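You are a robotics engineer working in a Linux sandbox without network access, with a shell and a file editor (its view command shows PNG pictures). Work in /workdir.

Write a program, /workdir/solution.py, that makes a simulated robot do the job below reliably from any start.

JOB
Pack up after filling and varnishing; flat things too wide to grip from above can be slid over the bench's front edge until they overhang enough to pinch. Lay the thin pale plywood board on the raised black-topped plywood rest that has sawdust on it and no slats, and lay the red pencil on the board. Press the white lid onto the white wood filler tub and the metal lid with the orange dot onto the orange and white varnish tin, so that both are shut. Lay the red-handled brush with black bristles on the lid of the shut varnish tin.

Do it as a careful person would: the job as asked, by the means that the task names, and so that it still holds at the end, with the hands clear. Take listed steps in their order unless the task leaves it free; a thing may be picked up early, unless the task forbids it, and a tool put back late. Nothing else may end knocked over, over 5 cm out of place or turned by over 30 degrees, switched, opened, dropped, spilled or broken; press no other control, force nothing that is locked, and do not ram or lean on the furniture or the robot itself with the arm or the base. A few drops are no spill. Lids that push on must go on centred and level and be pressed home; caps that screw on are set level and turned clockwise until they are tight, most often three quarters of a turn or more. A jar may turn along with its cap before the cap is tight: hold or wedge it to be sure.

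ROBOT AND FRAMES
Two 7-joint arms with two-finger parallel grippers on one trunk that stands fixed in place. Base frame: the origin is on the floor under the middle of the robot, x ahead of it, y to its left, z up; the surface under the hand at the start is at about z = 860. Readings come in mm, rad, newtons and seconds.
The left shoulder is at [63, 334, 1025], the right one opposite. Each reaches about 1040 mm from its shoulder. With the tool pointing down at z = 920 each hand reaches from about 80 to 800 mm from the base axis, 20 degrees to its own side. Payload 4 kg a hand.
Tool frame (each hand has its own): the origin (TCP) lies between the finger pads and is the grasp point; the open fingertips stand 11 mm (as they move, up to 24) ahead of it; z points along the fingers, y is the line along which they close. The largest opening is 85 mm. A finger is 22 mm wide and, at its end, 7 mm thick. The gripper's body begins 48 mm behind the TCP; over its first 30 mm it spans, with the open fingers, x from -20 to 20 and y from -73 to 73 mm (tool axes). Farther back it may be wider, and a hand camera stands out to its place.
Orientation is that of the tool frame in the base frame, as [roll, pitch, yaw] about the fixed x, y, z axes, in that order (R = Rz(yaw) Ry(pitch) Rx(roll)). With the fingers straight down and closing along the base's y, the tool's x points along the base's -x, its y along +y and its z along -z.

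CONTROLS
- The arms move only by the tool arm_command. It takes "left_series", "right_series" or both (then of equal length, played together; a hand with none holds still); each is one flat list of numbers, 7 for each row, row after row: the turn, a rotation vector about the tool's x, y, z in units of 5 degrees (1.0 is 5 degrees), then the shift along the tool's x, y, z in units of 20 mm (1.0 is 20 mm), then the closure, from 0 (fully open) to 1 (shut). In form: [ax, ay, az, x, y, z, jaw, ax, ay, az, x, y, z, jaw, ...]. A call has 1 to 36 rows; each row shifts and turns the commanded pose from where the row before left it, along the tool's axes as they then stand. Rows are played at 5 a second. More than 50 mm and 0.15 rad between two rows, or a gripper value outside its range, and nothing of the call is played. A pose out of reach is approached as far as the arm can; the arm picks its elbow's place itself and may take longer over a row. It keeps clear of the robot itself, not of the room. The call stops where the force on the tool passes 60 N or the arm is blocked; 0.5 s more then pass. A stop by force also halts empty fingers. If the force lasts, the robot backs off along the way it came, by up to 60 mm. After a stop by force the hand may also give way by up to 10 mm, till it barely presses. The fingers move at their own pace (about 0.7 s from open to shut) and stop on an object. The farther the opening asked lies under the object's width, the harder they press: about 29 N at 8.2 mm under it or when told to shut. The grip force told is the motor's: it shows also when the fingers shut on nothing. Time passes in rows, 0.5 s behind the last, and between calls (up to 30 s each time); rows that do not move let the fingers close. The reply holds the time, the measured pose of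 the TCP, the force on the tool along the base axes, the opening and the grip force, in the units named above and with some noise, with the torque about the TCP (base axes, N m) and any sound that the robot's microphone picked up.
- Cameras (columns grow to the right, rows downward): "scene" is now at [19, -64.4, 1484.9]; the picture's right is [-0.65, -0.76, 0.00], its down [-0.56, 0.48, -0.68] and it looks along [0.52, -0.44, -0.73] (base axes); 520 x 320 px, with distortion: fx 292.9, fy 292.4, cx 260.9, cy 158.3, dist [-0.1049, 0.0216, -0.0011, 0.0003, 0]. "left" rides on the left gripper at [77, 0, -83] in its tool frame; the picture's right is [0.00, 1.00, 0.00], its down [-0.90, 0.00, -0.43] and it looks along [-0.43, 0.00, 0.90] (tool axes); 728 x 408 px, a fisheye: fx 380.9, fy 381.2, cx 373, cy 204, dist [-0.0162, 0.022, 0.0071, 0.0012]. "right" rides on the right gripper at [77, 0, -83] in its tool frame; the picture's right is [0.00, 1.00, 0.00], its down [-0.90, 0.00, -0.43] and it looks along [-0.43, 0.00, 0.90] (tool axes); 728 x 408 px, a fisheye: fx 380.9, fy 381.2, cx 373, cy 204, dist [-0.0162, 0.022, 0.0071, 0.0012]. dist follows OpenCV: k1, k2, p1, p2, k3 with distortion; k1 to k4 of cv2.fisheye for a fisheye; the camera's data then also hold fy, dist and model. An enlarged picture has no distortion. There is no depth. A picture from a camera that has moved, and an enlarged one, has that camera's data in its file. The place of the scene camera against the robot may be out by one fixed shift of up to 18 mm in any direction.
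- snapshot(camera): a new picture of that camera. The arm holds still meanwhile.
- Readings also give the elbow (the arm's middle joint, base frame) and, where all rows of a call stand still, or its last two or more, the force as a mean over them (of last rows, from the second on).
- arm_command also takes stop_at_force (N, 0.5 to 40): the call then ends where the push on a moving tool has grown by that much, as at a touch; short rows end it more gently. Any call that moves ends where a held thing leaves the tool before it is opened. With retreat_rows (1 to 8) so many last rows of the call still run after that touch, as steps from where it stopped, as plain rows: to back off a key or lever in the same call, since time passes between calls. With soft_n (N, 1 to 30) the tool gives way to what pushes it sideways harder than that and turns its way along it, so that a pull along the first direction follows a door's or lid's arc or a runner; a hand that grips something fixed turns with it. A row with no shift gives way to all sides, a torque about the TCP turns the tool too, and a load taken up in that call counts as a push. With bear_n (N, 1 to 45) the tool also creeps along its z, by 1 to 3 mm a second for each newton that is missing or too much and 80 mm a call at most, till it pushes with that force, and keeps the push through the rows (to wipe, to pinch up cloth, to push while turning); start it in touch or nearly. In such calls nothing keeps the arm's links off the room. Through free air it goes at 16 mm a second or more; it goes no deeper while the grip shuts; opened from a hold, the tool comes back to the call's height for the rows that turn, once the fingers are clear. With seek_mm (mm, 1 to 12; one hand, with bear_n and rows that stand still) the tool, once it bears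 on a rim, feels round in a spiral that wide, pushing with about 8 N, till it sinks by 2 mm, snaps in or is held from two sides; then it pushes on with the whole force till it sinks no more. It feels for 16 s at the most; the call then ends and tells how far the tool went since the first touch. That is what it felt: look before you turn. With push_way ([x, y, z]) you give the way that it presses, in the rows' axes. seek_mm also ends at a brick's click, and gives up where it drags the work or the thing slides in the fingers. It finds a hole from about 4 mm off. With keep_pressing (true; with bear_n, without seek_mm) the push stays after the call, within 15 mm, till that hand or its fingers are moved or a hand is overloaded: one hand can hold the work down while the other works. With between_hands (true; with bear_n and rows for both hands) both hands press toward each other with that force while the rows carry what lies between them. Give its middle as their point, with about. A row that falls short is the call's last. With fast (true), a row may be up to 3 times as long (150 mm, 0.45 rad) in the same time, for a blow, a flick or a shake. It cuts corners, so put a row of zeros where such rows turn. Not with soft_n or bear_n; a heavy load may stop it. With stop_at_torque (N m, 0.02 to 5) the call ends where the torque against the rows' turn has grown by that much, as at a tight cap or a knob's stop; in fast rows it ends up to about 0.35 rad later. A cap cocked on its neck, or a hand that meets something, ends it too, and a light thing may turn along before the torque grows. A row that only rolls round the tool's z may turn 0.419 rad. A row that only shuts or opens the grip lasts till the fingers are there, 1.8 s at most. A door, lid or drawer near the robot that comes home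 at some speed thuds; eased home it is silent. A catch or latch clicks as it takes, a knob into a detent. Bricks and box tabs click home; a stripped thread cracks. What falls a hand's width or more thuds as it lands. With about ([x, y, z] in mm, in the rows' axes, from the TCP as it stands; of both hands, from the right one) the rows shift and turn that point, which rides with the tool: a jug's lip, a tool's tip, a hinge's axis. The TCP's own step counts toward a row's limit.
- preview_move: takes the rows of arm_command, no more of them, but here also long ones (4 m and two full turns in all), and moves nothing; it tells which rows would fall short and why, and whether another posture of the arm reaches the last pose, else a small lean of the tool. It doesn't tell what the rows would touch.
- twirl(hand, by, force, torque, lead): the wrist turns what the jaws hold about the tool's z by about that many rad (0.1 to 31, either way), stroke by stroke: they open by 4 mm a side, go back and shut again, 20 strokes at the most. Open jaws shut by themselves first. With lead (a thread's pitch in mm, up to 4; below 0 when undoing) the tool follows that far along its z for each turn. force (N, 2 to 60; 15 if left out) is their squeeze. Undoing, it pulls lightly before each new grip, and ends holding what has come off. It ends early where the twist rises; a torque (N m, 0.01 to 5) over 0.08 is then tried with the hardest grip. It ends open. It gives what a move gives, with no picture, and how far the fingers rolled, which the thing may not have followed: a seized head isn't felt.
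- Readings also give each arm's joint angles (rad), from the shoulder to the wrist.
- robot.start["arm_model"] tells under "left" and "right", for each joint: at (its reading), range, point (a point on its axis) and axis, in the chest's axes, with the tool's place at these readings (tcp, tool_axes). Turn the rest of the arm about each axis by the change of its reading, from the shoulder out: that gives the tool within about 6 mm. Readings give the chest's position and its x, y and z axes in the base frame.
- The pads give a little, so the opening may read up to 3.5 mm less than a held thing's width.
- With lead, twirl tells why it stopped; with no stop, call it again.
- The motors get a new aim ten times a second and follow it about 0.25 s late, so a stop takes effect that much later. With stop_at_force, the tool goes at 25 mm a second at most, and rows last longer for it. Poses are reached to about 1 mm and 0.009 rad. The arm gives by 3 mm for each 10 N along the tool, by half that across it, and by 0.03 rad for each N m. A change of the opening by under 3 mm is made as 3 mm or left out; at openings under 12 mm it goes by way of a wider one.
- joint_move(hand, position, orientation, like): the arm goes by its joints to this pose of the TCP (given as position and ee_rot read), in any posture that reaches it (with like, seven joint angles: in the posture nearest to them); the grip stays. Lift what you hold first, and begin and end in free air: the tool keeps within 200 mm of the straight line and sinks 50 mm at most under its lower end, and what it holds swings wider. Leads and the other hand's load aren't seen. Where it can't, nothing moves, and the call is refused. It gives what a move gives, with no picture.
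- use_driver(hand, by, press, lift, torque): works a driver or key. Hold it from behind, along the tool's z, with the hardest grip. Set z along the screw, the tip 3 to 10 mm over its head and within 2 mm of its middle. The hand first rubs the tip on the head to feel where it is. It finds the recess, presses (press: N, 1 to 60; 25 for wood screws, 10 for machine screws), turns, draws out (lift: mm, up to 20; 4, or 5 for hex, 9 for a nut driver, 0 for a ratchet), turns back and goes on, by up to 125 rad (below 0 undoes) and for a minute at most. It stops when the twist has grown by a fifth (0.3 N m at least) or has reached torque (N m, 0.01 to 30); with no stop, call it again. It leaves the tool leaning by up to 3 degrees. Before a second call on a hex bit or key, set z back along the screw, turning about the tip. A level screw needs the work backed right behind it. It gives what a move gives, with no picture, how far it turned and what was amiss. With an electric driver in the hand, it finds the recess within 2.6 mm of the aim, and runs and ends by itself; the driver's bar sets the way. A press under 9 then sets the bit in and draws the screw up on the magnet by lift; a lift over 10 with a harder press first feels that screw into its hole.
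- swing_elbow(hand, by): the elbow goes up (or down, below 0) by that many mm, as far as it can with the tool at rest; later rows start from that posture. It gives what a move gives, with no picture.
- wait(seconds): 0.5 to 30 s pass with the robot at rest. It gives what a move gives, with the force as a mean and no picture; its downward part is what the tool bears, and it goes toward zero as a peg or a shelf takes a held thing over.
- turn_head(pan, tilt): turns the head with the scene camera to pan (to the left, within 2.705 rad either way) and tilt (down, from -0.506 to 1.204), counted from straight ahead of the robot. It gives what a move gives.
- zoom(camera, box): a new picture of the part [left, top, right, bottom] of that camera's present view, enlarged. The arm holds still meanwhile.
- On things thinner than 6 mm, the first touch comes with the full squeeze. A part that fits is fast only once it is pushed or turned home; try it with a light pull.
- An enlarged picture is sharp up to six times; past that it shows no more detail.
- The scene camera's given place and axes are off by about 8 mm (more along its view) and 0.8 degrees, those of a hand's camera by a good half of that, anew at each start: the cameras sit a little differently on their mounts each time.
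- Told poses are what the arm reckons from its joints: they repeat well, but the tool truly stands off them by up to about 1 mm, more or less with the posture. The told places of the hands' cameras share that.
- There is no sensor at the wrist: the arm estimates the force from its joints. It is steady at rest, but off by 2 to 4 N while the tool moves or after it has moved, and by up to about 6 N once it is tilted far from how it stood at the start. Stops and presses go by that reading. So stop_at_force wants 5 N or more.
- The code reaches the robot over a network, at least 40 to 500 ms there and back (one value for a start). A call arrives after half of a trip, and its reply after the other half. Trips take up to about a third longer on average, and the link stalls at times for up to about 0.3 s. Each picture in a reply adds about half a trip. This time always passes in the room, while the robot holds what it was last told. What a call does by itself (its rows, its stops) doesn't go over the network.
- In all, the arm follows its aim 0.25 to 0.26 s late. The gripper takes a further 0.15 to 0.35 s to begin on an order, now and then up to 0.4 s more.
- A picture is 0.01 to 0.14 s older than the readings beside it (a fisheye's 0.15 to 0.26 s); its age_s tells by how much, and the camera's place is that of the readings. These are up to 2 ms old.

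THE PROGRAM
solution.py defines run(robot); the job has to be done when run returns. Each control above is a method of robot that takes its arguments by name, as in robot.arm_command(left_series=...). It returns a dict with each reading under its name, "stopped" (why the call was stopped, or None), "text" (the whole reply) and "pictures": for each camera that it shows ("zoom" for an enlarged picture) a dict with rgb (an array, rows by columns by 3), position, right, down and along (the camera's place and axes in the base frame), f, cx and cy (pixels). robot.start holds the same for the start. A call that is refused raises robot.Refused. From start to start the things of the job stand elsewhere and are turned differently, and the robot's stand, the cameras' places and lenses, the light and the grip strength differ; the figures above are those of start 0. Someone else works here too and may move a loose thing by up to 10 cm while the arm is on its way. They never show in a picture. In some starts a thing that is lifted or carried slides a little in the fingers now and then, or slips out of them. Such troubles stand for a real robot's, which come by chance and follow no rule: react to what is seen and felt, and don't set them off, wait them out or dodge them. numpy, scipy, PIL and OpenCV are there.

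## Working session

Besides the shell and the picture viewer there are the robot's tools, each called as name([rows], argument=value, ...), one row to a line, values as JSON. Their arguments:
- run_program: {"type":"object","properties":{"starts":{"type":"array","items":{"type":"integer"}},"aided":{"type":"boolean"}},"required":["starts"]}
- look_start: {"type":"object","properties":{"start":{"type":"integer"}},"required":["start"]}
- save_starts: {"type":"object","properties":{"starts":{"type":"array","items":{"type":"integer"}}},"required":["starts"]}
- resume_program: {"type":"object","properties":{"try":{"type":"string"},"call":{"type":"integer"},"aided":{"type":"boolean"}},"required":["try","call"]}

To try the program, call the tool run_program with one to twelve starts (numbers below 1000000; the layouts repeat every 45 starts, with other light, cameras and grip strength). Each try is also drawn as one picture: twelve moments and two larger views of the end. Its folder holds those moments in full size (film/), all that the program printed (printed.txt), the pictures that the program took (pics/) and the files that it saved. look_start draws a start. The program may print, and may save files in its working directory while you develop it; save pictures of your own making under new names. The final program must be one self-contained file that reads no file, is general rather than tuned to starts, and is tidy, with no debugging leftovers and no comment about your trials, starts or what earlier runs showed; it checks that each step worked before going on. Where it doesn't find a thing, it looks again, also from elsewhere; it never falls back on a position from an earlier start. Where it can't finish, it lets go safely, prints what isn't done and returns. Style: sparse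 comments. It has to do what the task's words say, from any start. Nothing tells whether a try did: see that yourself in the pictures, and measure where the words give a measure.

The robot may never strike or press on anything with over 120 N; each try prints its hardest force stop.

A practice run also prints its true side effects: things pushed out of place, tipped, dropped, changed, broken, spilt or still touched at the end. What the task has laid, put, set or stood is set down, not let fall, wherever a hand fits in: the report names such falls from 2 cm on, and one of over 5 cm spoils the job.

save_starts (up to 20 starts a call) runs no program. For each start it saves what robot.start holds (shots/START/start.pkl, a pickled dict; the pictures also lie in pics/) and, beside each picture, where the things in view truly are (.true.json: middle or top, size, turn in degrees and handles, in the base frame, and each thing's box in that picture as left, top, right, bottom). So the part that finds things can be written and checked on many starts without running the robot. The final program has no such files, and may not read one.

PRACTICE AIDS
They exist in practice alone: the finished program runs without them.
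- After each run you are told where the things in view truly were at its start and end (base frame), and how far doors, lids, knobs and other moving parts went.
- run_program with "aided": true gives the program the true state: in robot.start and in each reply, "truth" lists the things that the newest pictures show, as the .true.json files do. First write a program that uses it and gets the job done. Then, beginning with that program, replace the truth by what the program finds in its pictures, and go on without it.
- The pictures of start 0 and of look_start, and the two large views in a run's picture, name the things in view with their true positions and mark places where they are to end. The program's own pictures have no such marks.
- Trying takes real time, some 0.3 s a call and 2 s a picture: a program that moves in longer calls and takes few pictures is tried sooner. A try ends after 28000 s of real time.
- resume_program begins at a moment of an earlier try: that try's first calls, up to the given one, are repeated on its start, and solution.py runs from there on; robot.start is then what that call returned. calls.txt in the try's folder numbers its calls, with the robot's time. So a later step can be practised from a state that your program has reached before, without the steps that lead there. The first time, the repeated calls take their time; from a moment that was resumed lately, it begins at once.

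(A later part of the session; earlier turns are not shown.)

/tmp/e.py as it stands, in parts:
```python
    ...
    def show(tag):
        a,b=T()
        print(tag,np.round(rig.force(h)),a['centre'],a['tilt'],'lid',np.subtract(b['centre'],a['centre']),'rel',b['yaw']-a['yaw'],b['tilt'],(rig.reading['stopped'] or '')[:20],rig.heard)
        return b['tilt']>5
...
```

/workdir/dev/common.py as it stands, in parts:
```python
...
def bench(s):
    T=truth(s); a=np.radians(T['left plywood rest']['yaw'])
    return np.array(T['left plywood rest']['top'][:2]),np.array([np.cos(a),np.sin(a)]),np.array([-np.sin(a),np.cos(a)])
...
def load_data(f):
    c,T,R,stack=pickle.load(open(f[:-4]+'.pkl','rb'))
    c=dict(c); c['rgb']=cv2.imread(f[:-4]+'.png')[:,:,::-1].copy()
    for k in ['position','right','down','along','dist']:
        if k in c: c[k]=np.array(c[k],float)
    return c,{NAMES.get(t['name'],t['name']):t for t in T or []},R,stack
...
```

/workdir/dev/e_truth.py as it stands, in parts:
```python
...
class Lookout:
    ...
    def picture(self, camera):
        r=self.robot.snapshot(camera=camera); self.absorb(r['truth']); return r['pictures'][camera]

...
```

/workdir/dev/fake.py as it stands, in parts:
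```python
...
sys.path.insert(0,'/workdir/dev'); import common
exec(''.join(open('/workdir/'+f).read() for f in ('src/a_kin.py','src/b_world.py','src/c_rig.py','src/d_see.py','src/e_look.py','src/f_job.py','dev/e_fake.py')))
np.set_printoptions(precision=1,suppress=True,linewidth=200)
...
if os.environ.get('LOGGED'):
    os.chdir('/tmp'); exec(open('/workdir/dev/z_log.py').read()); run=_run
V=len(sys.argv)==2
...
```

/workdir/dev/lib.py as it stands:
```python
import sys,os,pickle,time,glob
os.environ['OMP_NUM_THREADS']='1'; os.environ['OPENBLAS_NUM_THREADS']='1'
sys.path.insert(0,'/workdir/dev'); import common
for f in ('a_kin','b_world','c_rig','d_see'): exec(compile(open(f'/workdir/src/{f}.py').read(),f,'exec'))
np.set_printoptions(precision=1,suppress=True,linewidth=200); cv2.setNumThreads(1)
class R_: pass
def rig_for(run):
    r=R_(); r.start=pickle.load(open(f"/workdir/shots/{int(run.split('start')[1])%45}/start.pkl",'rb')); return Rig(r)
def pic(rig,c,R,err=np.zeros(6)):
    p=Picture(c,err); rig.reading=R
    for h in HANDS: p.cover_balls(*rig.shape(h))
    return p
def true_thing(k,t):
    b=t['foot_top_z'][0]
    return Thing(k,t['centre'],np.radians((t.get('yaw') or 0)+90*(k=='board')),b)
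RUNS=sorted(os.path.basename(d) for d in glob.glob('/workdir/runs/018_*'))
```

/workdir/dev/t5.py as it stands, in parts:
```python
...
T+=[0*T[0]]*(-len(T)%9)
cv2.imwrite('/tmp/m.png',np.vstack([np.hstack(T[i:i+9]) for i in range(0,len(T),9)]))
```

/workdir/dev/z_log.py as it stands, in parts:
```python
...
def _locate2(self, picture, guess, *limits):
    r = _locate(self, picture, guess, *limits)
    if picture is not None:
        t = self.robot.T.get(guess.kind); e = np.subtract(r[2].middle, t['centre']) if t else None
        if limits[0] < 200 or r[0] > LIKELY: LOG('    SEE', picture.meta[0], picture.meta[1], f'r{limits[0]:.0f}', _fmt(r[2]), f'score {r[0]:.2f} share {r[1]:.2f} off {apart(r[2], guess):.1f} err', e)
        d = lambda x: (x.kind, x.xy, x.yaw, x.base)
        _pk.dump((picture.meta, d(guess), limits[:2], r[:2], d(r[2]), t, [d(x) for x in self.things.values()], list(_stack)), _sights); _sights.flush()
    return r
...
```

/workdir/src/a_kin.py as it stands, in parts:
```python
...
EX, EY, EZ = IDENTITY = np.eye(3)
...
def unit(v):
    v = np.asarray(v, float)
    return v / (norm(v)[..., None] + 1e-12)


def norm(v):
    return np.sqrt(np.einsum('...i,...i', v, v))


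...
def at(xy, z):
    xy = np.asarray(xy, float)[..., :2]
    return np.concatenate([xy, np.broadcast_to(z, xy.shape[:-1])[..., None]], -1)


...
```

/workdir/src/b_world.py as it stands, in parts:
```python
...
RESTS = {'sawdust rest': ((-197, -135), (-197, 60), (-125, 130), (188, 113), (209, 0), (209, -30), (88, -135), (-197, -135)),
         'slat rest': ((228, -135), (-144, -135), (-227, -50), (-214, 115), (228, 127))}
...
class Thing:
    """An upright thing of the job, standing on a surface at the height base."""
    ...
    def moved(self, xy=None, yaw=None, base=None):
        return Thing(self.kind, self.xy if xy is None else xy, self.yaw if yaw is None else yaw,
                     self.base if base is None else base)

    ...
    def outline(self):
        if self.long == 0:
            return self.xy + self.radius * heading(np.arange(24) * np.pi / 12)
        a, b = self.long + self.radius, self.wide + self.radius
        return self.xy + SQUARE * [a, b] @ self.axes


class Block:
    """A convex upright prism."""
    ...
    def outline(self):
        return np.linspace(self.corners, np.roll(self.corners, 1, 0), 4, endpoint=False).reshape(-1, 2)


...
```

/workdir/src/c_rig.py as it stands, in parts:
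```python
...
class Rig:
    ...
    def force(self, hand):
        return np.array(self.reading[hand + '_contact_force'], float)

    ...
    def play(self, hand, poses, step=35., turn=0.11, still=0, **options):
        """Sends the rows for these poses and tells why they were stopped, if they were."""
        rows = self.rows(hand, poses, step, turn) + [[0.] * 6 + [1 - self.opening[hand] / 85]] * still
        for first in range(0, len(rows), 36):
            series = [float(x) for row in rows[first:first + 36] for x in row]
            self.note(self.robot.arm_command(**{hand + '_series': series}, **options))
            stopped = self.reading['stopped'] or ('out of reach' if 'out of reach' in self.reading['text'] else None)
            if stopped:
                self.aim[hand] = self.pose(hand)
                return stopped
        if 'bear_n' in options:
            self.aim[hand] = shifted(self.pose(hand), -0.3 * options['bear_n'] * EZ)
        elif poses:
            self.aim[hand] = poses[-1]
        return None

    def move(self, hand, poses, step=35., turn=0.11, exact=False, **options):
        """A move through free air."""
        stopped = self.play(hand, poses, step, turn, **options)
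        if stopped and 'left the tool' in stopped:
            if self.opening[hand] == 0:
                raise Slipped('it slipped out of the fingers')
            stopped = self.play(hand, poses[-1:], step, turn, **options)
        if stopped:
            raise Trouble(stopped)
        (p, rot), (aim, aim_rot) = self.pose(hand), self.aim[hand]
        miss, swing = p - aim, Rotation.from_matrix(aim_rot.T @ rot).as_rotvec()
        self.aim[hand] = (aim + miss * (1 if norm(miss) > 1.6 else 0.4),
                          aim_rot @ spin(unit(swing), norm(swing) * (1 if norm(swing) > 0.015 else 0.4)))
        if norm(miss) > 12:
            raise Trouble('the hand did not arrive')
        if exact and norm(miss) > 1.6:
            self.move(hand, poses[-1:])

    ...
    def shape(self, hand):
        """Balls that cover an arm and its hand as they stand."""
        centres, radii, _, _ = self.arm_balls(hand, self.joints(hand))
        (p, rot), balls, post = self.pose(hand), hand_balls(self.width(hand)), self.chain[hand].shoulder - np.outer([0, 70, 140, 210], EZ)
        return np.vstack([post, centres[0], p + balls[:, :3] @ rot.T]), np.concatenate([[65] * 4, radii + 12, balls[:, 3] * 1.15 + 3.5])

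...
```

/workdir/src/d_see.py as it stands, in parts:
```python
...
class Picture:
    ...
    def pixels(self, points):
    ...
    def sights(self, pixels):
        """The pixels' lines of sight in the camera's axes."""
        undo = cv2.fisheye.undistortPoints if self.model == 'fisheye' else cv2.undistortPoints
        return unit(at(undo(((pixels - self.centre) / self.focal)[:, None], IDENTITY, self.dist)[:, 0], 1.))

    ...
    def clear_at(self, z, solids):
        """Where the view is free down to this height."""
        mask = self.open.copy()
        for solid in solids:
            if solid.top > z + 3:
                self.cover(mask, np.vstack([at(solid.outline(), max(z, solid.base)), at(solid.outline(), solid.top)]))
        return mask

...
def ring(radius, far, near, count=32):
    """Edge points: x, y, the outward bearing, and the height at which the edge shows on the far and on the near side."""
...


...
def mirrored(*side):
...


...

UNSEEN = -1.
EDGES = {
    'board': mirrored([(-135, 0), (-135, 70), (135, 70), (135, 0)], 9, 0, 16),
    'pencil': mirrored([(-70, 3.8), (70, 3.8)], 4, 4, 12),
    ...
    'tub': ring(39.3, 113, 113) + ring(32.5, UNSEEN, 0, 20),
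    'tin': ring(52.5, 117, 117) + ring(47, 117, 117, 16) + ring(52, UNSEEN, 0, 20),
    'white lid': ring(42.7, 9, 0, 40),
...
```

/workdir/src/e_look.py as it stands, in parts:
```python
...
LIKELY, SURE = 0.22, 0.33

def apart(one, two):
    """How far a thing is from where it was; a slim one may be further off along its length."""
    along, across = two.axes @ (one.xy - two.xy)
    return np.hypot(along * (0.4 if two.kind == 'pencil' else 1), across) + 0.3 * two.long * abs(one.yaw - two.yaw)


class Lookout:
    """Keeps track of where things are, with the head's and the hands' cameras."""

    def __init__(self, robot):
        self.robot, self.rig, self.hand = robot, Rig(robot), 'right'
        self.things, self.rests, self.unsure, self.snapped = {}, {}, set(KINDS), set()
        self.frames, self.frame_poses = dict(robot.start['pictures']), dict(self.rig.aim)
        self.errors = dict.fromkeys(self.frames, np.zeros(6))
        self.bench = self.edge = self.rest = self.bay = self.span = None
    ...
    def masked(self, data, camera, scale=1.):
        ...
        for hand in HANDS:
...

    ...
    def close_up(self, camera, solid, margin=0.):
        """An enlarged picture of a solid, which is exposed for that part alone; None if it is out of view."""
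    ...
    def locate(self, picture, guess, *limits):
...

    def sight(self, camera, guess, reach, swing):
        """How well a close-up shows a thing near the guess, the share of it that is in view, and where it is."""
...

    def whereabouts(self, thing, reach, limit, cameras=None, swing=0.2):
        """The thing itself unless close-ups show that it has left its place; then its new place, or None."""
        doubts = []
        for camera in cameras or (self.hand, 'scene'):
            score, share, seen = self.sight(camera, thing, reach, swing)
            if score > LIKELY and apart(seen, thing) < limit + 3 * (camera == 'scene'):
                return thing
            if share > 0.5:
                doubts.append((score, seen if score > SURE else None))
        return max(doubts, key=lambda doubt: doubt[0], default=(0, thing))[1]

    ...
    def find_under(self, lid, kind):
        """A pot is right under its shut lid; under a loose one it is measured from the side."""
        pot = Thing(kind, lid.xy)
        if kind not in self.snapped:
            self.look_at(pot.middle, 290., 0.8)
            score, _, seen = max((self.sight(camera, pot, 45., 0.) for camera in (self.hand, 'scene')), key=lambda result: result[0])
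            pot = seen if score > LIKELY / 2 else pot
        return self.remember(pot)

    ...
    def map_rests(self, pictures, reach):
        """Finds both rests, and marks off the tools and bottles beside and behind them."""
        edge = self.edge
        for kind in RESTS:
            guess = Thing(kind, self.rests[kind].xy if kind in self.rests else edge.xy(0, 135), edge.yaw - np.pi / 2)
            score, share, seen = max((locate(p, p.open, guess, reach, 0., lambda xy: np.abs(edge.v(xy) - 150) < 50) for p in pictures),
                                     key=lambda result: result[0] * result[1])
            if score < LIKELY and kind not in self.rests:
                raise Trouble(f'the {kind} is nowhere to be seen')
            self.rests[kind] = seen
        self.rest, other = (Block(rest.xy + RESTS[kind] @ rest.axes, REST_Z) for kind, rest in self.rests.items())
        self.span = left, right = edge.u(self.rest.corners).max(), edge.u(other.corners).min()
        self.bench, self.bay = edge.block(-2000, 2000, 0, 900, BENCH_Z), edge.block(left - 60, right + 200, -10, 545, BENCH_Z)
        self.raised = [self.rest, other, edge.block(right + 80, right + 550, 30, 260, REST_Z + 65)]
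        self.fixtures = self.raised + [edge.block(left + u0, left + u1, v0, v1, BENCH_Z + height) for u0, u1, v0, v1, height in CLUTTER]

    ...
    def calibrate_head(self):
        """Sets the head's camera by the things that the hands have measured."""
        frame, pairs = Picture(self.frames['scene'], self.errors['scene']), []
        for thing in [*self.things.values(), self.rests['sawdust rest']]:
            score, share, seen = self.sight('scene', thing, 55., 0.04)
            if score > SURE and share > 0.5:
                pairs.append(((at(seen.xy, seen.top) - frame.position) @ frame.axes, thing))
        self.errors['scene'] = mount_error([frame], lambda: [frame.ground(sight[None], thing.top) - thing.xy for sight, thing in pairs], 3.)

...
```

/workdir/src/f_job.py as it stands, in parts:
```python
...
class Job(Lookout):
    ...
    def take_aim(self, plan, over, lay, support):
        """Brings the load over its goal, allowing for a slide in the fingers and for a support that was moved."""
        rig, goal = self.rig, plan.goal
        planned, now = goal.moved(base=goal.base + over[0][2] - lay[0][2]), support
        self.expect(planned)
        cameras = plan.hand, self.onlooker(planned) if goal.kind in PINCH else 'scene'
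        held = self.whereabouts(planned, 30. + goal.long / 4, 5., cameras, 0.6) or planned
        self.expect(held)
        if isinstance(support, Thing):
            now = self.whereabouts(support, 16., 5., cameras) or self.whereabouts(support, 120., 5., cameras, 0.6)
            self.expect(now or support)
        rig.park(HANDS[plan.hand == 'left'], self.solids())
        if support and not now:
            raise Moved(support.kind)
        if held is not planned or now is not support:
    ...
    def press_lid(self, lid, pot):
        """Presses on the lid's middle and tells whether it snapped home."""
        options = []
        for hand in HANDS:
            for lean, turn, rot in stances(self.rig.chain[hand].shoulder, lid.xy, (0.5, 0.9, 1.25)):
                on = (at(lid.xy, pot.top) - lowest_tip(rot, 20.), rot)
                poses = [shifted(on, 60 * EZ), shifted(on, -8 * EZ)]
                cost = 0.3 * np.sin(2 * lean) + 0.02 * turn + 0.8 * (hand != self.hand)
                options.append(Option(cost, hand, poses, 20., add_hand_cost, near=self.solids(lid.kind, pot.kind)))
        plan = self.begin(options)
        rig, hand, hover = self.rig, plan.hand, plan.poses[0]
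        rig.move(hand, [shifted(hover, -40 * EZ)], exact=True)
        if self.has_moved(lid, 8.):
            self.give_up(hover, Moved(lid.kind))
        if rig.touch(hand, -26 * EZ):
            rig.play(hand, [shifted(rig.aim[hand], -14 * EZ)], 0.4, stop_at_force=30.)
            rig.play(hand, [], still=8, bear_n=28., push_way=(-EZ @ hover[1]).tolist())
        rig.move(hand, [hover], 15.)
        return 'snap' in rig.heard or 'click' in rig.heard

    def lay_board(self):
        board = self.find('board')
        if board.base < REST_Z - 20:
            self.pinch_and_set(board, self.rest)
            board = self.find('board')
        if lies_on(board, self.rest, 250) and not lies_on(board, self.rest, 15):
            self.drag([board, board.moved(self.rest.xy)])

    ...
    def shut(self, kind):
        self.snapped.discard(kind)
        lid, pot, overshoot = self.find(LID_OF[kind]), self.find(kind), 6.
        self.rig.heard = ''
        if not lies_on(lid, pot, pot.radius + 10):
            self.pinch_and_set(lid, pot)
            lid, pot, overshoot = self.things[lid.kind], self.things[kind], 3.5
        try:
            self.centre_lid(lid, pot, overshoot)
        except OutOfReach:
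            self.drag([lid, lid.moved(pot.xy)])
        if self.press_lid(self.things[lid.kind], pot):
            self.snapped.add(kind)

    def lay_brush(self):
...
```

run_program(starts=[46,47], aided=true)

```text
start 46: the program ran to its end; ended at 963 s after 581 calls; force stops 0; side effects: none; picture: runs/020_start46/film.png
truly, at the start (base frame, mm): plywood shim middle [604.0, 62.0, 864.0], turned -90.0 degrees; left plywood rest top [510.0, 330.0, 970.0], turned -90.0 degrees; wood filler tub middle [773.0, -165.0, 917.0], turned 113.0 degrees; wood varnish tin middle [720.0, -290.0, 918.0], turned -90.0 degrees; glue brush middle [720.0, -407.0, 867.0], turned -13.0 degrees; lid middle [460.0, -270.0, 862.0], turned -90.0 degrees; pencil middle [624.0, -118.0, 864.0], turned 80.0 degrees; spare clamp pad middle [625.0, 187.0, 974.0], turned -65.0 degrees; filler tub lid middle [460.0, -100.0, 865.0], turned -90.0 degrees; sanded pine slat middle [463.0, -652.0, 1000.0], turned -90.0 degrees; sanded pine slat middle [434.0, -652.0, 980.0], turned -90.0 degrees; rough cut pine slat middle [493.0, -658.0, 1020.0], turned -90.0 degrees; rough cut pine slat middle [534.0, -654.0, 1020.0], turned -90.0 degrees; sanded pine slat middle [475.0, -656.0, 980.0], turned -90.0 degrees
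truly, at the end (base frame, mm): plywood shim middle [513.0, 321.0, 974.0], turned -57.0 degrees; left plywood rest top [510.0, 330.0, 970.0], turned -90.0 degrees; wood filler tub middle [767.0, -161.0, 917.0], turned 119.0 degrees; wood varnish tin middle [720.0, -290.0, 918.0], turned -90.0 degrees; glue brush middle [720.0, -407.0, 867.0], turned -13.0 degrees; lid middle [460.0, -270.0, 862.0], turned -90.0 degrees; pencil middle [514.0, 320.0, 983.0], turned -146.0 degrees; sanded pine slat middle [434.0, -652.0, 980.0], turned -90.0 degrees; sanded pine slat middle [463.0, -652.0, 1000.0], turned -90.0 degrees; rough cut pine slat middle [493.0, -658.0, 1020.0], turned -90.0 degrees; sanded pine slat middle [475.0, -656.0, 980.0], turned -90.0 degrees
truly, parts that move: toolbox latch turns from 0 (shut) to 100 (open) degrees: 0 at the start, 0 to 0 on the way, 0 at the end; toolbox handle turns from 0 (shut) to 90 (open) degrees: -0 at the start, -0 to -0 on the way, -0 at the end; blue spray bottle trigger turns from 0 (shut) to 22 (open) degrees: -0 at the start, -0 to -0 on the way, -0 at the end; toolbox lid turns from 0 (shut) to 105 (open) degrees: -0 at the start, -0 to -0 on the way, -0 at the end; bar clamp jaw slides from -16 (shut) to 227 (open) mm: -0.6 at the start, -0.6 to -0.6 on the way, -0.6 at the end; bar clamp jaw slides from -10 (shut) to 230 (open) mm: -0.6 at the start, -0.6 to -0.6 on the way, -0.6 at the end; white spray bottle trigger turns from 0 (shut) to 22 (open) degrees: -0 at the start, -0 to -0 on the way, -0 at the end; bar clamp screw handle turns from -180 (shut) to 1440 (open) degrees: 0 at the start, 0 to 0 on the way, 0 at the end
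Not done: shut the filler tub, shut the varnish tin, lay the brush on the tin (the hand did not arrive).

start 47: the program ran to its end; ended at 1213 s after 698 calls; force stops 0; side effects: none; picture: runs/020_start47/film.png
truly, at the start (base frame, mm): plywood shim middle [554.0, 12.0, 864.0], turned -90.0 degrees; left plywood rest top [460.0, 280.0, 970.0], turned -90.0 degrees; wood filler tub middle [674.0, -178.0, 917.0], turned 151.0 degrees; wood varnish tin middle [725.0, -451.0, 918.0], turned -169.0 degrees; glue brush middle [711.0, -308.0, 867.0], turned 167.0 degrees; lid middle [410.0, -320.0, 862.0], turned -90.0 degrees; pencil middle [550.0, -263.0, 864.0], turned -90.0 degrees; spare clamp pad middle [575.0, 137.0, 974.0], turned -65.0 degrees; filler tub lid middle [410.0, -150.0, 865.0], turned -90.0 degrees; white pail middle [680.0, 178.0, 903.0], turned -90.0 degrees; alcohol bottle cap middle [660.0, 425.0, 1014.0], turned -55.0 degrees; grey shop rag middle [798.0, -16.0, 874.0], its own corners [[724.0, 45.0, 880.0], [777.0, -15.0, 861.0], [835.0, -102.0, 861.0], [874.0, 18.0, 872.0]], 40% lying open
truly, at the end (base frame, mm): plywood shim middle [460.0, 279.0, 974.0], turned -57.0 degrees; left plywood rest top [460.0, 280.0, 970.0], turned -90.0 degrees; wood filler tub middle [676.0, -179.0, 917.0], turned 150.0 degrees; wood varnish tin middle [719.0, -446.0, 918.0], turned -167.0 degrees; glue brush middle [711.0, -308.0, 867.0], turned 167.0 degrees; lid middle [719.0, -446.0, 979.0], turned -87.0 degrees; pencil middle [465.0, 283.0, 983.0], turned -146.0 degrees; sanded pine slat middle [384.0, -702.0, 980.0], turned -90.0 degrees; sanded pine slat middle [413.0, -702.0, 1000.0], turned -90.0 degrees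; rough cut pine slat middle [443.0, -708.0, 1020.0], turned -90.0 degrees; sanded pine slat middle [425.0, -706.0, 980.0], turned -90.0 degrees; sanded pine slat middle [455.0, -711.0, 1000.0], turned -90.0 degrees; rough cut pine slat middle [484.0, -704.0, 1020.0], turned -90.0 degrees; sanded pine slat middle [467.0, -702.0, 980.0], turned -90.0 degrees
truly, parts that move: toolbox latch turns from 0 (shut) to 100 (open) degrees: 0 at the start, 0 to 0 on the way, 0 at the end; toolbox handle turns from 0 (shut) to 90 (open) degrees: -0 at the start, -0 to -0 on the way, -0 at the end; white spray bottle trigger turns from 0 (shut) to 22 (open) degrees: -0 at the start, -0 to -0 on the way, -0 at the end; toolbox lid turns from 0 (shut) to 105 (open) degrees: -0 at the start, -0 to -0 on the way, -0 at the end; bar clamp screw handle turns from -180 (shut) to 1440 (open) degrees: 0 at the start, 0 to 0 on the way, 0 at the end; bar clamp jaw slides from -16 (shut) to 227 (open) mm: -0.6 at the start, -0.6 to -0.6 on the way, -0.6 at the end; bar clamp screw handle turns from -180 (shut) to 1440 (open) degrees: 0 at the start, 0 to 0 on the way, 0 at the end; bar clamp screw handle turns from -180 (shut) to 1440 (open) degrees: 0 at the start, 0 to 0 on the way, 0 at the end
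Not done: shut the varnish tin, lay the brush on the tin (the hand did not arrive).
```

```bash
cd /workdir; cat > dev/show.sh <<'EOF'
# show.sh rundir from-pattern lines
grep -v "begin \. *$\|has_moved <\|has_moved False\|^>* find\|^<* find\|w 8[45]\.[0-9] *$" /workdir/runs/$1/out.txt | awk "/$2/{f=1} f" | sed 's/the force on the tool changed b/TOUCH/; s/  */ /g; s/ q\[.*//; s/score //; s/share //' | cut -c1-150 | head -$3
EOF
sh dev/show.sh 020_start46 "press_lid" 14; for s in 46 47; do grep "SURVEY\|REAL" runs/020_start$s/out.txt; awk '/SURVEY/{exit} /SEE/' runs/020_start$s/out.txt | sed 's/  */ /g; s/score //; s/share //'; done
```

```text
>> press_lid <white lid 773.2 -165.0 -15 z968> <tub 773.2 -165.0 0 z860>
 270 455s a l [ 753.3 -162.2 1051.1] F [-0.2 -0.8 0. ] w 20.5 
<<< begin (left cost 0.25 z[ 0.9 -0.2 -0.3]
 271 456s a l [ 754.4 -161.2 1010.4] F [ 0.3 -1.2 1.2] w 20.5 
 SEE 272 left r16 <white lid 788.9 -162.2 -15 z968> 0.35 0.47 off 16.0 err [15.9 3.8 -0.2]
 SEE 273 scene r16 <white lid 765.7 -188.5 -15 z968> 0.00 0.00 off 24.7 err [ -7.3 -22.5 -0.2]
 274 463s a l [ 754.4 -160.9 996.2] F [ 0.1 -0.7 1.9] w 20.5 stop=5.0 TOUCH 
 TRUE white lid 773 -165 973 -103 0
 275 470s a l [ 754.1 -160.8 995.3] F [-0.8 -0.7 12.4] w 20.5 stop=30.0 
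 TRUE white lid 774 -166 973 -103 0
 276 473s a l [ 753.3 -161. 993.5] F [-5.5 1.6 27.3] w 20.5 bear=28.0 HEARD snap 
 TRUE white lid 773 -165 972 -103 0
 277 474s a l [ 756.4 -162.6 1027.2] F [-0.3 -0.1 -0.9] w 20.5 
!! press_lid Trouble the hand did not arrive
SURVEY 0.0004513634671045233 373.92422814058 [506.9 322.5] (np.float64(-119.23640497027964), np.float64(412.7130110815704)) {'scene': (array([-4.3, -5.6,  8.9]), array([-0.3,  0.3,  0.2])), 'right': (array([-1.5,  1.5, -1.3]), array([ 0.2, -0.1,  0.1])), 'left': (array([ 2.5,  3.9, -8.7]), array([0.4, 0.1, 0.7]))}
REAL 1635 CPU 47
 SEE 43 right r600 <brush 716.7 -404.7 -14 z860> 0.76 1.00 off 207.5 err [-3.3 2.3 -0.5]
 SEE 64 right r40 <brush 720.9 -408.0 -13 z860> 0.68 1.00 off 5.7 err [ 0.9 -1. -0.5]
 SEE 43 right r600 <pencil 623.7 -113.2 80 z860> 0.86 1.00 off 138.1 err [-0.3 4.8 0. ]
 SEE 67 right r40 <pencil 624.7 -113.0 80 z860> 0.88 1.00 off 1.0 err [0.7 5. 0. ]
 SEE 43 right r600 <white lid 459.2 -99.5 0 z860> 0.84 1.00 off 216.7 err [-0.8 0.5 -0.2]
 SEE 43 right r600 <white lid 537.4 335.5 0 z970> 0.23 0.85 off 33.2 err [ 77.4 435.5 109.8]
 SEE 43 right r600 <white lid 775.9 -164.5 0 z973> 0.34 0.47 off 144.3 err [315.9 -64.5 112.8]
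 SEE 70 right r40 <white lid 459.7 -100.0 0 z860> 0.91 1.00 off 0.7 err [-0.3 0. -0.2]
 SEE 43 right r600 <metal lid 459.7 -269.2 0 z860> 0.66 0.97 off 189.2 err [-0.3 0.8 -0.2]
 SEE 43 right r600 <metal lid 777.9 -156.7 0 z977> 0.29 0.38 off 149.1 err [317.9 113.3 116.8]
 SEE 74 right r40 <metal lid 459.7 -270.2 0 z860> 0.88 1.00 off 1.0 err [-0.3 -0.2 -0.2]
 SEE 43 right r600 <tub 771.7 -164.5 0 z860> 0.63 0.67 off 140.3 err [-1.3 0.5 -0.5]
 SEE 78 right r40 <tub 772.4 -165.5 0 z860> 0.79 1.00 off 1.2 err [-0.6 -0.5 -0.5]
 SEE 43 right r600 <tin 718.4 -288.5 0 z860> 0.69 1.00 off 105.2 err [-1.6 1.5 0.5]
 SEE 81 right r40 <tin 718.2 -290.2 0 z860> 0.86 1.00 off 1.8 err [-1.8 -0.2 0.5]
 SEE 43 right r600 <board 603.2 64.5 1 z860> 0.67 0.64 off 284.2 err [-0.8 2.5 0.5]
 SEE 84 right r40 <board 602.4 62.3 1 z860> 0.86 0.82 off 2.4 err [-1.6 0.3 0.5]
 SEE 88 scene r55 <brush 721.4 -410.5 -13 z860> 0.71 1.00 off 2.7 err [ 1.4 -3.5 -0.5]
 SEE 89 scene r55 <pencil 623.2 -114.7 80 z860> 0.85 1.00 off 1.5 err [-0.8 3.3 0. ]
 SEE 90 scene r55 <white lid 455.9 -100.7 0 z860> 0.87 1.00 off 3.8 err [-4.1 -0.7 -0.2]
 SEE 91 scene r55 <metal lid 457.2 -272.0 0 z860> 0.80 1.00 off 3.1 err [-2.8 -2. -0.2]
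 SEE 92 scene r55 <tub 774.2 -165.2 0 z860> 0.80 1.00 off 1.8 err [ 1.2 -0.2 -0.5]
 SEE 93 scene r55 <tin 719.9 -291.5 0 z860> 0.68 1.00 off 2.2 err [-0.1 -1.5 0.5]
 SEE 94 scene r55 <board 604.7 63.0 1 z860> 0.74 0.86 off 2.7 err [0.7 1. 0.5]
 SEE 95 scene r55 <sawdust rest 502.2 332.6 -90 z860> 0.57 1.00 off 8.4 err None
SURVEY -0.00047342838197164433 324.8225089929916 [457.  274.5] (np.float64(-71.37056247625183), np.float64(463.3737588833812)) {'scene': (array([  4.5,  -0.6, -13.7]), array([0.2, 0.5, 0.7])), 'right': (array([ 1.4, -1. ,  8. ]), array([-0.2,  0.2,  0.2])), 'left': (array([-3. , -3. , -3.3]), array([ 0.5,  0.1, -0.1]))}
REAL 2081 CPU 78
 SEE 50 right r600 <brush 714.1 -307.8 168 z860> 0.77 1.00 off 190.1 err [ 3.1 0.2 -0.5]
 SEE 73 right r40 <brush 715.3 -309.8 167 z860> 0.80 1.00 off 2.5 err [ 4.3 -1.8 -0.5]
 SEE 50 right r600 <pencil 550.8 -269.3 -90 z860> 0.86 1.00 off 55.5 err [ 0.8 -6.3 0. ]
 SEE 76 right r40 <pencil 551.8 -266.3 -90 z860> 0.84 1.00 off 1.6 err [ 1.8 -3.3 0. ]
 SEE 50 right r600 <white lid 410.6 -149.5 0 z860> 0.44 1.00 off 215.9 err [ 0.6 0.5 -0.2]
 SEE 50 right r600 <white lid 446.0 113.8 0 z970> 0.32 0.50 off 161.1 err [ 36. 263.8 109.8]
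 SEE 50 right r600 <white lid 827.8 -599.5 0 z973> 0.49 0.45 off 408.3 err [ 417.8 -449.5 112.8]
 SEE 80 right r40 <white lid 410.3 -150.3 0 z860> 0.91 1.00 off 0.8 err [ 0.3 -0.3 -0.2]
 SEE 50 right r600 <metal lid 410.6 -320.8 0 z860> 0.63 1.00 off 189.8 err [ 0.6 -0.8 -0.2]
 SEE 50 right r600 <metal lid 462.5 112.5 0 z970> 0.22 0.43 off 162.1 err [ 52.5 432.5 109.8]
 SEE 50 right r600 <metal lid 828.3 -593.5 0 z977> 0.39 0.42 off 403.7 err [ 418.3 -273.5 116.8]
 SEE 84 right r40 <metal lid 411.1 -321.3 0 z860> 0.87 1.00 off 0.7 err [ 1.1 -1.3 -0.2]
 SEE 50 right r600 <tub 675.6 -178.5 0 z860> 0.67 1.00 off 120.8 err [ 1.6 -0.5 -0.5]
 SEE 88 right r40 <tub 674.3 -179.0 0 z860> 0.82 1.00 off 1.3 err [ 0.3 -1. -0.5]
 SEE 50 right r600 <tin 726.3 -451.0 0 z860> 0.72 1.00 off 228.4 err [ 1.3 -0. 0.5]
 SEE 91 right r40 <tin 724.1 -451.5 0 z860> 0.86 1.00 off 2.3 err [-0.9 -0.5 0.5]
 SEE 50 right r600 <board 555.6 15.2 0 z860> 0.44 0.64 off 284.0 err [1.6 3.2 0.5]
 SEE 50 right r600 <board 462.6 101.6 0 z970> 0.28 0.52 off 173.2 err [-91.4 89.6 110.5]
 SEE 94 right r40 <board 554.4 11.5 1 z860> 0.85 0.88 off 4.0 err [ 0.4 -0.5 0.5]
 SEE 97 scene r55 <brush 711.6 -291.3 168 z860> 0.68 1.00 off 19.3 err [ 0.6 16.7 -0.5]
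 SEE 98 scene r55 <pencil 553.8 -262.5 -89 z860> 0.81 1.00 off 2.9 err [3.8 0.5 0. ]
 SEE 99 scene r55 <white lid 413.8 -140.8 0 z860> 0.85 1.00 off 10.1 err [ 3.8 9.2 -0.2]
 SEE 100 scene r55 <metal lid 414.6 -307.3 0 z860> 0.82 1.00 off 14.4 err [ 4.6 12.7 -0.2]
 SEE 101 scene r55 <tub 672.1 -163.8 0 z860> 0.80 1.00 off 15.4 err [-1.9 14.2 -0.5]
 SEE 102 scene r55 <tin 723.6 -428.8 0 z860> 0.63 1.00 off 22.8 err [-1.4 22.2 0.5]
 SEE 103 scene r55 <board 551.8 21.2 0 z860> 0.56 0.82 off 10.3 err [-2.2 9.2 0.5]
 SEE 104 scene r55 <sawdust rest 453.4 281.3 -89 z860> 0.59 1.00 off 6.6 err None
```

```bash
cd /workdir/dev && cat > si.py <<'EOF'
# re-run logged sightings with the present matcher: si.py runglob
from lib import *
from multiprocessing import Pool
exec(open('/workdir/src/e_look.py').read())
def records(run):
    f=open(f'/workdir/runs/{run}/sights.pkl','rb'); out=[]
    while True:
        try: out.append(pickle.load(f))
        except EOFError: return out
def lookout(run):
    n=int(run.split('start')[1])%45; L=Lookout(rig_for(run).robot); o,u,v=common.bench(n)
    L.raised=[Block(o+d*u+RESTS[k]@np.array([u,v]),970.) for k,d in zip(RESTS,(0,972))]+[Block(o+np.array([(825,-105),(1300,-105),(1300,125),(825,125)])@np.array([u,v]),1035.)]
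    return L
def load(L,run,rec):
    (n,cam,err,scale),g,lim,r,seen,t,things,st=rec
    c,T,R,_=common.load_data(glob.glob(f'/workdir/runs/{run}/data/{n:03d}_*.png')[0]); L.rig.reading=R; L.errors[cam]=err
    L.things={x[0]:Thing(*x) for x in things}
    return L.masked(c,cam,scale),Thing(*g)
def context(rec):
    st=[s.split()[0] for s in rec[7]]; g=rec[1]
    c=st[-1][:9] if st[-1]!='has_moved' else 'm/'+st[-2][:7]
    return c+(f'{rec[2][0]:.0f}' if c=='take_aim' else ''),g[0]+'^'*int(g[3]>900),'head' if rec[0][1]=='scene' else 'hand'
def one(run):
    L=lookout(run); out=[]
    for rec in records(run):
        if rec[2][0]>200 or rec[5] is None or 'calibrate_head' in rec[7][-1]: continue
        p,g=load(L,run,rec); s,sh,x=L.locate(p,g,*rec[2]); t=g.moved(rec[5]['centre'])
        there=norm(t.xy-g.xy)<rec[2][0]+3 and abs(rec[5]['centre'][2]-g.middle[2])<15
        out.append((context(rec),there,s,sh,apart(x.moved(yaw=t.yaw),t),f'{run[:3]}_{run[9:]}/{rec[0][0]}'))
    return out
if __name__=='__main__':
    runs=sorted(os.path.basename(d) for a in sys.argv[1:] for d in glob.glob(f'/workdir/runs/{a}*'))
    A=sum(Pool(2).map(one,runs),[])
    for key in sorted({a[0] for a in A}):
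        B=[a for a in A if a[0]==key and a[1]]; C=[a for a in B if a[3]>.3]
        if not C: print(*key,len(B),'hidden'); continue
        X=np.array([a[2:5] for a in C])
        print(f"{' '.join(key):28} n{len(C)}/{len(B)} share {X[:,1].min():.2f} {np.median(X[:,1]):.2f} score {X[:,0].min():.2f} {np.median(X[:,0]):.2f} err {np.median(X[:,2]):.1f} {X[:,2].max():.1f}",C[X[:,0].argmin()][5] if X[:,0].min()<.45 else '',C[X[:,2].argmax()][5] if X[:,2].max()>4.5 else '')
    print('absent:',[(a[5],a[0][1],round(float(a[2]),2),round(float(a[3]),1)) for a in A if not a[1] and a[3]>.3])
EOF
cat > sv.py <<'EOF'
# sv.py 020_46/272 ... -> /tmp/m.png (truth green, found red)
from si import *
tiles=[]
for a in sys.argv[1:]:
    run,n=a.split('/'); run=run.replace('_','_start'); L=lookout(run); rec=[r for r in records(run) if r[0][0]==int(n)][0]
    p,g=load(L,run,rec); s,sh,x=L.locate(p,g,*rec[2]); mask=p.clear_at(g.top,L.raised+[t for k,t in L.things.items() if k!=g.kind])
    im=np.where(mask[...,None]>0,p.rgb,p.rgb//4*3+np.uint8([0,45,0])).copy()
    for t,col in ((g.moved(rec[5]['centre']) if rec[5] else g,(0,200,0)),(x,(255,0,0))):
        for q in p.pixels(at(t.outline(),t.top)): cv2.circle(im,tuple(np.int32(q)),1,col,-1)
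    k=300/max(im.shape[:2]); im=cv2.resize(im,None,fx=k,fy=k,interpolation=cv2.INTER_AREA); T=np.zeros((300,300,3),np.uint8); T[:im.shape[0],:im.shape[1]]=im
    cv2.putText(T,f'{a} {s:.2f} {sh:.2f}',(3,14),0,.5,(0,0,255),1); tiles.append(T)
n=min(5,len(tiles)); tiles+=[0*tiles[0]]*(-len(tiles)%n)
cv2.imwrite('/tmp/m.png',np.vstack([np.hstack(tiles[i:i+n]) for i in range(0,len(tiles),n)])[:,:,::-1])
EOF
python si.py 020
```

```text
find board hand              n6/6 share 0.82 0.86 score 0.85 0.86 err 0.8 1.7  
find board^ hand             n7/7 share 0.96 1.00 score 0.54 0.81 err 1.2 2.0  
find brush hand              n2/2 share 1.00 1.00 score 0.68 0.74 err 3.0 4.7  020_47/73
find metal lid hand          n5/5 share 1.00 1.00 score 0.85 0.86 err 0.8 1.7  
find metal lid^ hand         n14/14 share 1.00 1.00 score 0.87 0.88 err 1.2 2.3  
find pencil hand             n4/4 share 1.00 1.00 score 0.84 0.86 err 2.1 3.5  
find pencil^ hand            n2/2 share 1.00 1.00 score 0.85 0.86 err 2.6 3.2  
find tin hand                n3/3 share 1.00 1.00 score 0.86 0.86 err 1.1 1.8  
find tub hand                n4/4 share 1.00 1.00 score 0.74 0.80 err 0.9 1.2  
find white lid hand          n8/8 share 1.00 1.00 score 0.89 0.91 err 0.9 1.6  
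find white lid^ hand         n15/15 share 1.00 1.00 score 0.86 0.91 err 2.4 2.8  
find_unde tin hand           n8/8 share 0.42 0.44 score 0.60 0.64 err 8.3 9.0  020_47/551
find_unde tin head           n8/8 share 0.60 0.60 score 0.68 0.76 err 6.8 7.4  020_47/630
find_unde tub hand           n8/8 share 0.39 0.40 score 0.63 0.64 err 1.7 3.9  
find_unde tub head           n8/8 share 0.34 0.44 score 0.25 0.31 err 32.4 36.0 020_46/474 020_46/474
m/centre_ metal lid^ hand    n2/2 share 0.75 0.76 score 0.51 0.56 err 4.4 6.3  020_47/411
m/centre_ white lid^ hand    n14/14 share 0.47 0.81 score 0.62 0.72 err 5.6 9.8  020_46/440
m/drag board hand            n4/4 share 0.68 0.72 score 0.55 0.64 err 1.7 2.0  
m/drag board^ hand           n4/4 share 0.52 0.63 score 0.69 0.71 err 0.9 1.6  
m/drag metal lid hand        n4/4 share 0.62 0.63 score 0.81 0.83 err 1.1 1.4  
m/drag metal lid^ hand       n14/14 share 0.55 0.58 score 0.83 0.85 err 1.8 2.4  
m/drag white lid hand        n8/8 share 0.57 0.62 score 0.65 0.79 err 2.4 3.5  
m/drag white lid^ hand       n4/4 share 0.40 0.44 score 0.41 0.52 err 1.4 1.6 020_46/565 
m/pick_an pencil hand        n4/4 share 0.83 0.92 score 0.76 0.83 err 3.2 7.0  020_47/207
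m/press_l metal lid^ hand    n8/8 share 0.45 0.54 score 0.70 0.80 err 1.7 2.4  
m/press_l white lid^ hand    n9/9 share 0.35 0.45 score 0.25 0.35 err 6.0 16.4 020_46/362 020_46/272
m/press_l white lid^ head 5 hidden
m/refresh board head         n2/2 share 0.88 0.88 score 0.73 0.76 err 1.6 2.7  
m/refresh board^ head        n15/15 share 0.46 1.00 score 0.31 0.46 err 4.3 10.9 020_47/616 020_47/616
m/refresh brush head         n21/21 share 0.50 1.00 score 0.53 0.67 err 1.8 3.6  
m/refresh metal lid head     n14/14 share 0.58 0.89 score 0.75 0.82 err 1.2 1.5  
m/refresh pencil head        n4/4 share 0.88 1.00 score 0.84 0.86 err 2.3 4.1  
m/refresh pencil^ head       n14/15 share 1.00 1.00 score 0.84 0.84 err 2.5 2.7  
m/refresh tin head           n14/20 share 0.60 1.00 score 0.74 0.78 err 2.1 7.4  020_47/508
m/refresh tub head           n12/12 share 0.39 0.58 score 0.63 0.69 err 3.7 4.9  020_46/376
m/refresh white lid head     n5/6 share 1.00 1.00 score 0.86 0.86 err 1.4 1.6  
m/refresh white lid^ head    n6/7 share 1.00 1.00 score 0.82 0.83 err 2.1 2.1  
take_aim16 board^ hand       n2/2 share 0.44 0.44 score 0.65 0.73 err 1.8 2.8  
take_aim16 tin hand          n1/1 share 0.84 0.84 score 0.70 0.70 err 1.1 1.1  
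take_aim16 tub hand          n2/2 share 1.00 1.00 score 0.54 0.60 err 1.5 1.9  
take_aim30 metal lid^ hand   n1/2 share 0.88 0.88 score 0.75 0.75 err 1.0 1.0  
take_aim30 white lid^ hand   n1/3 share 0.82 0.82 score 0.89 0.89 err 2.4 2.4  
take_aim30 white lid^ head   n1/1 share 0.80 0.80 score 0.74 0.74 err 6.2 6.2  020_46/249
take_aim50 pencil^ hand      n2/2 share 0.42 0.46 score 0.48 0.57 err 4.2 6.8  020_47/215
take_aim50 pencil^ head      n1/1 share 0.42 0.42 score 0.61 0.61 err 1.2 1.2  
take_aim64 board^ hand 2 hidden
take_aim64 board^ head       n2/2 share 0.90 0.91 score 0.24 0.52 err 9.5 18.4 020_47/145 020_47/145
absent: []
```

```bash
cd /workdir/dev && python sv.py 020_47/551 020_47/630 020_46/474 020_46/473 020_46/440 020_46/272 020_47/616 020_47/145 020_46/249 020_47/411
```

```text
(no output)
```

View /tmp/m.png

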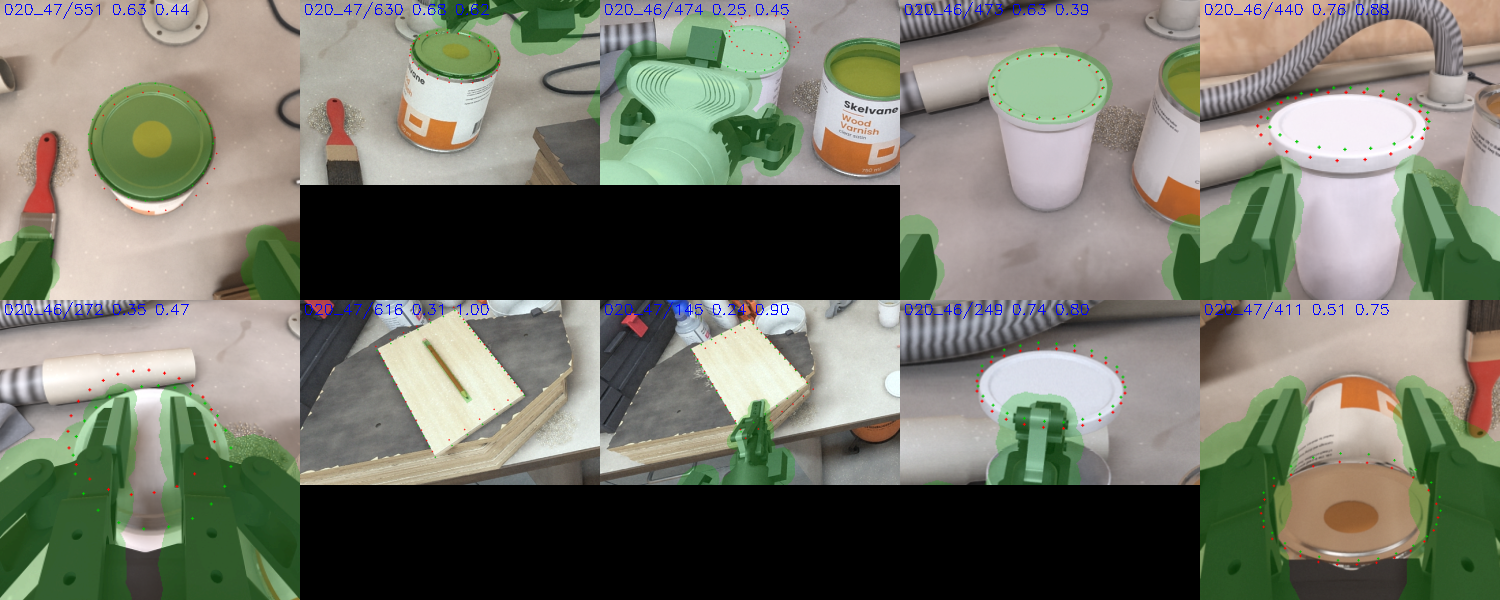

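```bash
cd /workdir && cat > dev/ed.py <<'EOF'
class F:
    def __init__(s,n): s.p=f'/workdir/{n}'; s.s=open(s.p).read()
    def rep(s,a,b,n=1):
        assert s.s.count(a)==n,(a,s.s.count(a)); s.s=s.s.replace(a,b); open(s.p,'w').write(s.s); return s
    def cut(s,a,b,new):
        i=s.s.index(a); j=s.s.index(b,i) if b else len(s.s); s.s=s.s[:i]+new+s.s[j:]; open(s.p,'w').write(s.s); return s
EOF
cd dev && python - <<'EOF'
from ed import F
F('src/e_look.py').cut('def apart','class Lookout','''def apart(one, two, picture):
    """How far apart a picture shows two places of a thing; a pencil may be further off along its length."""
    along, across = two.axes @ (one.xy - two.xy)
    offset = at([along * (0.4 if two.kind == 'pencil' else 1), across] @ two.axes, 0.)
    return norm(np.cross(offset, unit(two.middle - picture.position))) + 0.3 * two.long * abs(one.yaw - two.yaw)


''').cut("            score, share, seen = self.sight(camera, thing, reach, swing)","        return max(doubts",'''            picture = self.close_up(camera, thing, reach + 15)
            near, far = self.locate(picture, thing, 0., 0.), self.locate(picture, thing, reach, swing)
            score, _, seen = near if near[0] > 0.8 * far[0] else far
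            if score > LIKELY and apart(seen, thing, picture) < limit + 2 * (camera == 'scene'):
                return thing
            if near[1] > 0.5 or score > 0.55:
                doubts.append((score, seen if score > SURE else None))
''').rep("key=lambda result: result[0])\n            pot = seen if score > LIKELY / 2 else pot","key=lambda result: result[0] * result[1])\n            pot = seen if score > SURE else pot").rep("for thing in [*self.things.values(), self.rests['sawdust rest']]:","for thing in self.things.values():")
F('src/d_see.py').rep("ring(47, 117, 117, 16) + ring(52, UNSEEN, 0, 20)","ring(47, 117, 117, 16) + ring(52, UNSEEN, 0, 20) + ring(52.5, UNSEEN, TOPL, 14)").rep("UNSEEN = -1.","UNSEEN = -1.\nTOPL = float(os.environ.get('TOPL', 107))").rep("(135, 0)], 9, 0, 16),","(135, 0)], 9, 0, 16) + mirrored([(-135, 0), (-135, 70), (135, 70), (135, 0)], UNSEEN, 9, 32),")
F('src/f_job.py').rep("30. + goal.long / 4, 5., cameras","30. + goal.long / 4, 5. + goal.wide / 6, cameras").cut("""        rig.move(hand, [hover], 15.)
        return 'snap'""","    def lay_board","""        try:
            rig.move(hand, [hover], 15.)
        finally:
            if 'snap' in rig.heard or 'click' in rig.heard:
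                self.snapped.add(pot.kind)

""").rep("""        if self.press_lid(self.things[lid.kind], pot):
            self.snapped.add(kind)
""","""        self.press_lid(self.things[lid.kind], pot)
""").rep("Presses on the lid's middle and tells whether it snapped home.","Presses on the lid's middle and listens for it to snap home.")
F('src/c_rig.py').rep("-0.3 * options['bear_n'] * EZ","-np.interp(options['bear_n'], [10, 30], [3, 38]) * EZ").rep("        if norm(miss) > 12:\n","        if norm(miss) > (12 if norm(self.force(hand)) > 10 else 40):\n").rep("        if exact and norm(miss) > 1.6:\n            self.move(hand, poses[-1:])","        if norm(miss) > 12 or exact and norm(miss) > 1.6:\n            self.move(hand, poses[-1:])")
F('dev/si.py').rep("apart(x.moved(yaw=t.yaw),t)","(apart(x.moved(yaw=t.yaw),t,p) if 'find' not in rec[7][-1] else norm(x.xy-t.xy))").rep("        there=","        n=L.locate(p,g,0.,0.)\n        if 'find' not in rec[7][-1]: s,sh,x=n if n[0]>.8*s else (s,n[1],x)\n        there=")
F('dev/z_log.py').rep("apart(r[2], guess)","apart(r[2], guess, picture)").rep("        if limits[0] < 200 or","        if limits[0] == 0: self._near = r; return r\n        if limits[0] < 200 or").rep("err', e)","err', e, *([f'near {self._near[0]:.2f} {self._near[1]:.2f}'] if getattr(self, '_near', 0) and abs(self._near[0]-r[0]) > .05 else []))\n        self._near = 0")
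EOF
grep -n "norm(miss)" -A1 ../src/c_rig.py | head -12; for t in 105 108 111; do TOPL=$t python si.py 020 | grep " tin "; done; python si.py 020 | grep "020_\|board"
```

```text
92:        self.aim[hand] = (aim + miss * (1 if norm(miss) > 1.6 else 0.4),
93-                          aim_rot @ spin(unit(swing), norm(swing) * (1 if norm(swing) > 0.015 else 0.4)))
94:        if norm(miss) > (12 if norm(self.force(hand)) > 10 else 40):
95-            raise Trouble('the hand did not arrive')
96:        if norm(miss) > 12 or exact and norm(miss) > 1.6:
97-            self.move(hand, poses[-1:])
find tin hand                n3/3 share 1.00 1.00 score 0.86 0.86 err 1.1 1.8  
find_unde tin hand           n8/8 share 0.42 0.44 score 0.60 0.64 err 8.3 9.0  020_47/551
find_unde tin head           n8/8 share 0.49 0.51 score 0.65 0.72 err 7.7 9.0  020_47/445
m/refresh tin head           n14/20 share 0.63 1.00 score 0.69 0.75 err 1.3 4.3  
take_aim16 tin hand          n1/1 share 0.84 0.84 score 0.66 0.66 err 0.6 0.6  
find tin hand                n3/3 share 1.00 1.00 score 0.86 0.86 err 1.1 1.8  
find_unde tin hand           n8/8 share 0.42 0.44 score 0.60 0.64 err 8.3 9.0  020_47/551
find_unde tin head           n8/8 share 0.45 0.55 score 0.72 0.73 err 6.3 7.1  020_47/481
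m/refresh tin head           n14/20 share 0.64 1.00 score 0.71 0.77 err 1.3 4.3  
take_aim16 tin hand          n1/1 share 0.84 0.84 score 0.66 0.66 err 0.6 0.6  
find tin hand                n3/3 share 1.00 1.00 score 0.86 0.86 err 1.1 1.8  
find_unde tin hand           n8/8 share 0.42 0.44 score 0.60 0.64 err 8.3 9.0  020_47/551
find_unde tin head           n8/8 share 0.45 0.46 score 0.74 0.77 err 0.9 1.1  
m/refresh tin head           n14/20 share 0.44 1.00 score 0.70 0.78 err 1.2 4.3  
take_aim16 tin hand          n1/1 share 0.84 0.84 score 0.72 0.72 err 0.6 0.6  
find board hand              n6/6 share 0.82 0.86 score 0.85 0.86 err 0.8 1.7  
find board^ hand             n7/7 share 0.96 1.00 score 0.54 0.81 err 1.2 2.0  
find brush hand              n2/2 share 1.00 1.00 score 0.68 0.74 err 3.0 4.7  020_47/73
find pencil hand             n4/4 share 1.00 1.00 score 0.84 0.86 err 4.4 8.8  020_47/200
find pencil^ hand            n2/2 share 1.00 1.00 score 0.85 0.86 err 5.8 8.0  020_46/194
find_unde tin hand           n8/8 share 0.42 0.44 score 0.60 0.64 err 8.3 9.0  020_47/551
find_unde tin head           n8/8 share 0.47 0.49 score 0.69 0.73 err 7.3 7.7  020_47/437
find_unde tub head           n8/8 share 0.34 0.44 score 0.25 0.31 err 32.4 36.0 020_46/474 020_46/474
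m/centre_ white lid^ hand    n14/14 share 0.47 0.81 score 0.62 0.72 err 4.0 5.3  020_47/301
m/drag board hand            n4/4 share 0.68 0.72 score 0.55 0.64 err 1.7 2.0  
m/drag board^ hand           n4/4 share 0.52 0.63 score 0.69 0.71 err 0.8 1.4  
m/drag white lid^ hand       n4/4 share 0.40 0.44 score 0.41 0.52 err 1.4 1.6 020_46/565 
m/pick_an pencil hand        n4/4 share 0.83 0.92 score 0.76 0.83 err 2.9 6.9  020_47/207
m/press_l white lid^ hand    n8/9 share 0.33 0.38 score 0.25 0.34 err 4.9 6.1 020_46/362 020_46/532
m/refresh board head         n2/2 share 0.89 0.89 score 0.74 0.77 err 1.2 2.1  
m/refresh board^ head        n15/15 share 0.50 1.00 score 0.37 0.47 err 2.9 3.5 020_47/438 
take_aim16 board^ hand       n2/2 share 0.44 0.44 score 0.65 0.73 err 1.7 2.7  
take_aim64 board^ hand 2 hidden
take_aim64 board^ head       n2/2 share 0.89 0.90 score 0.21 0.51 err 2.1 3.8 020_47/145 
```

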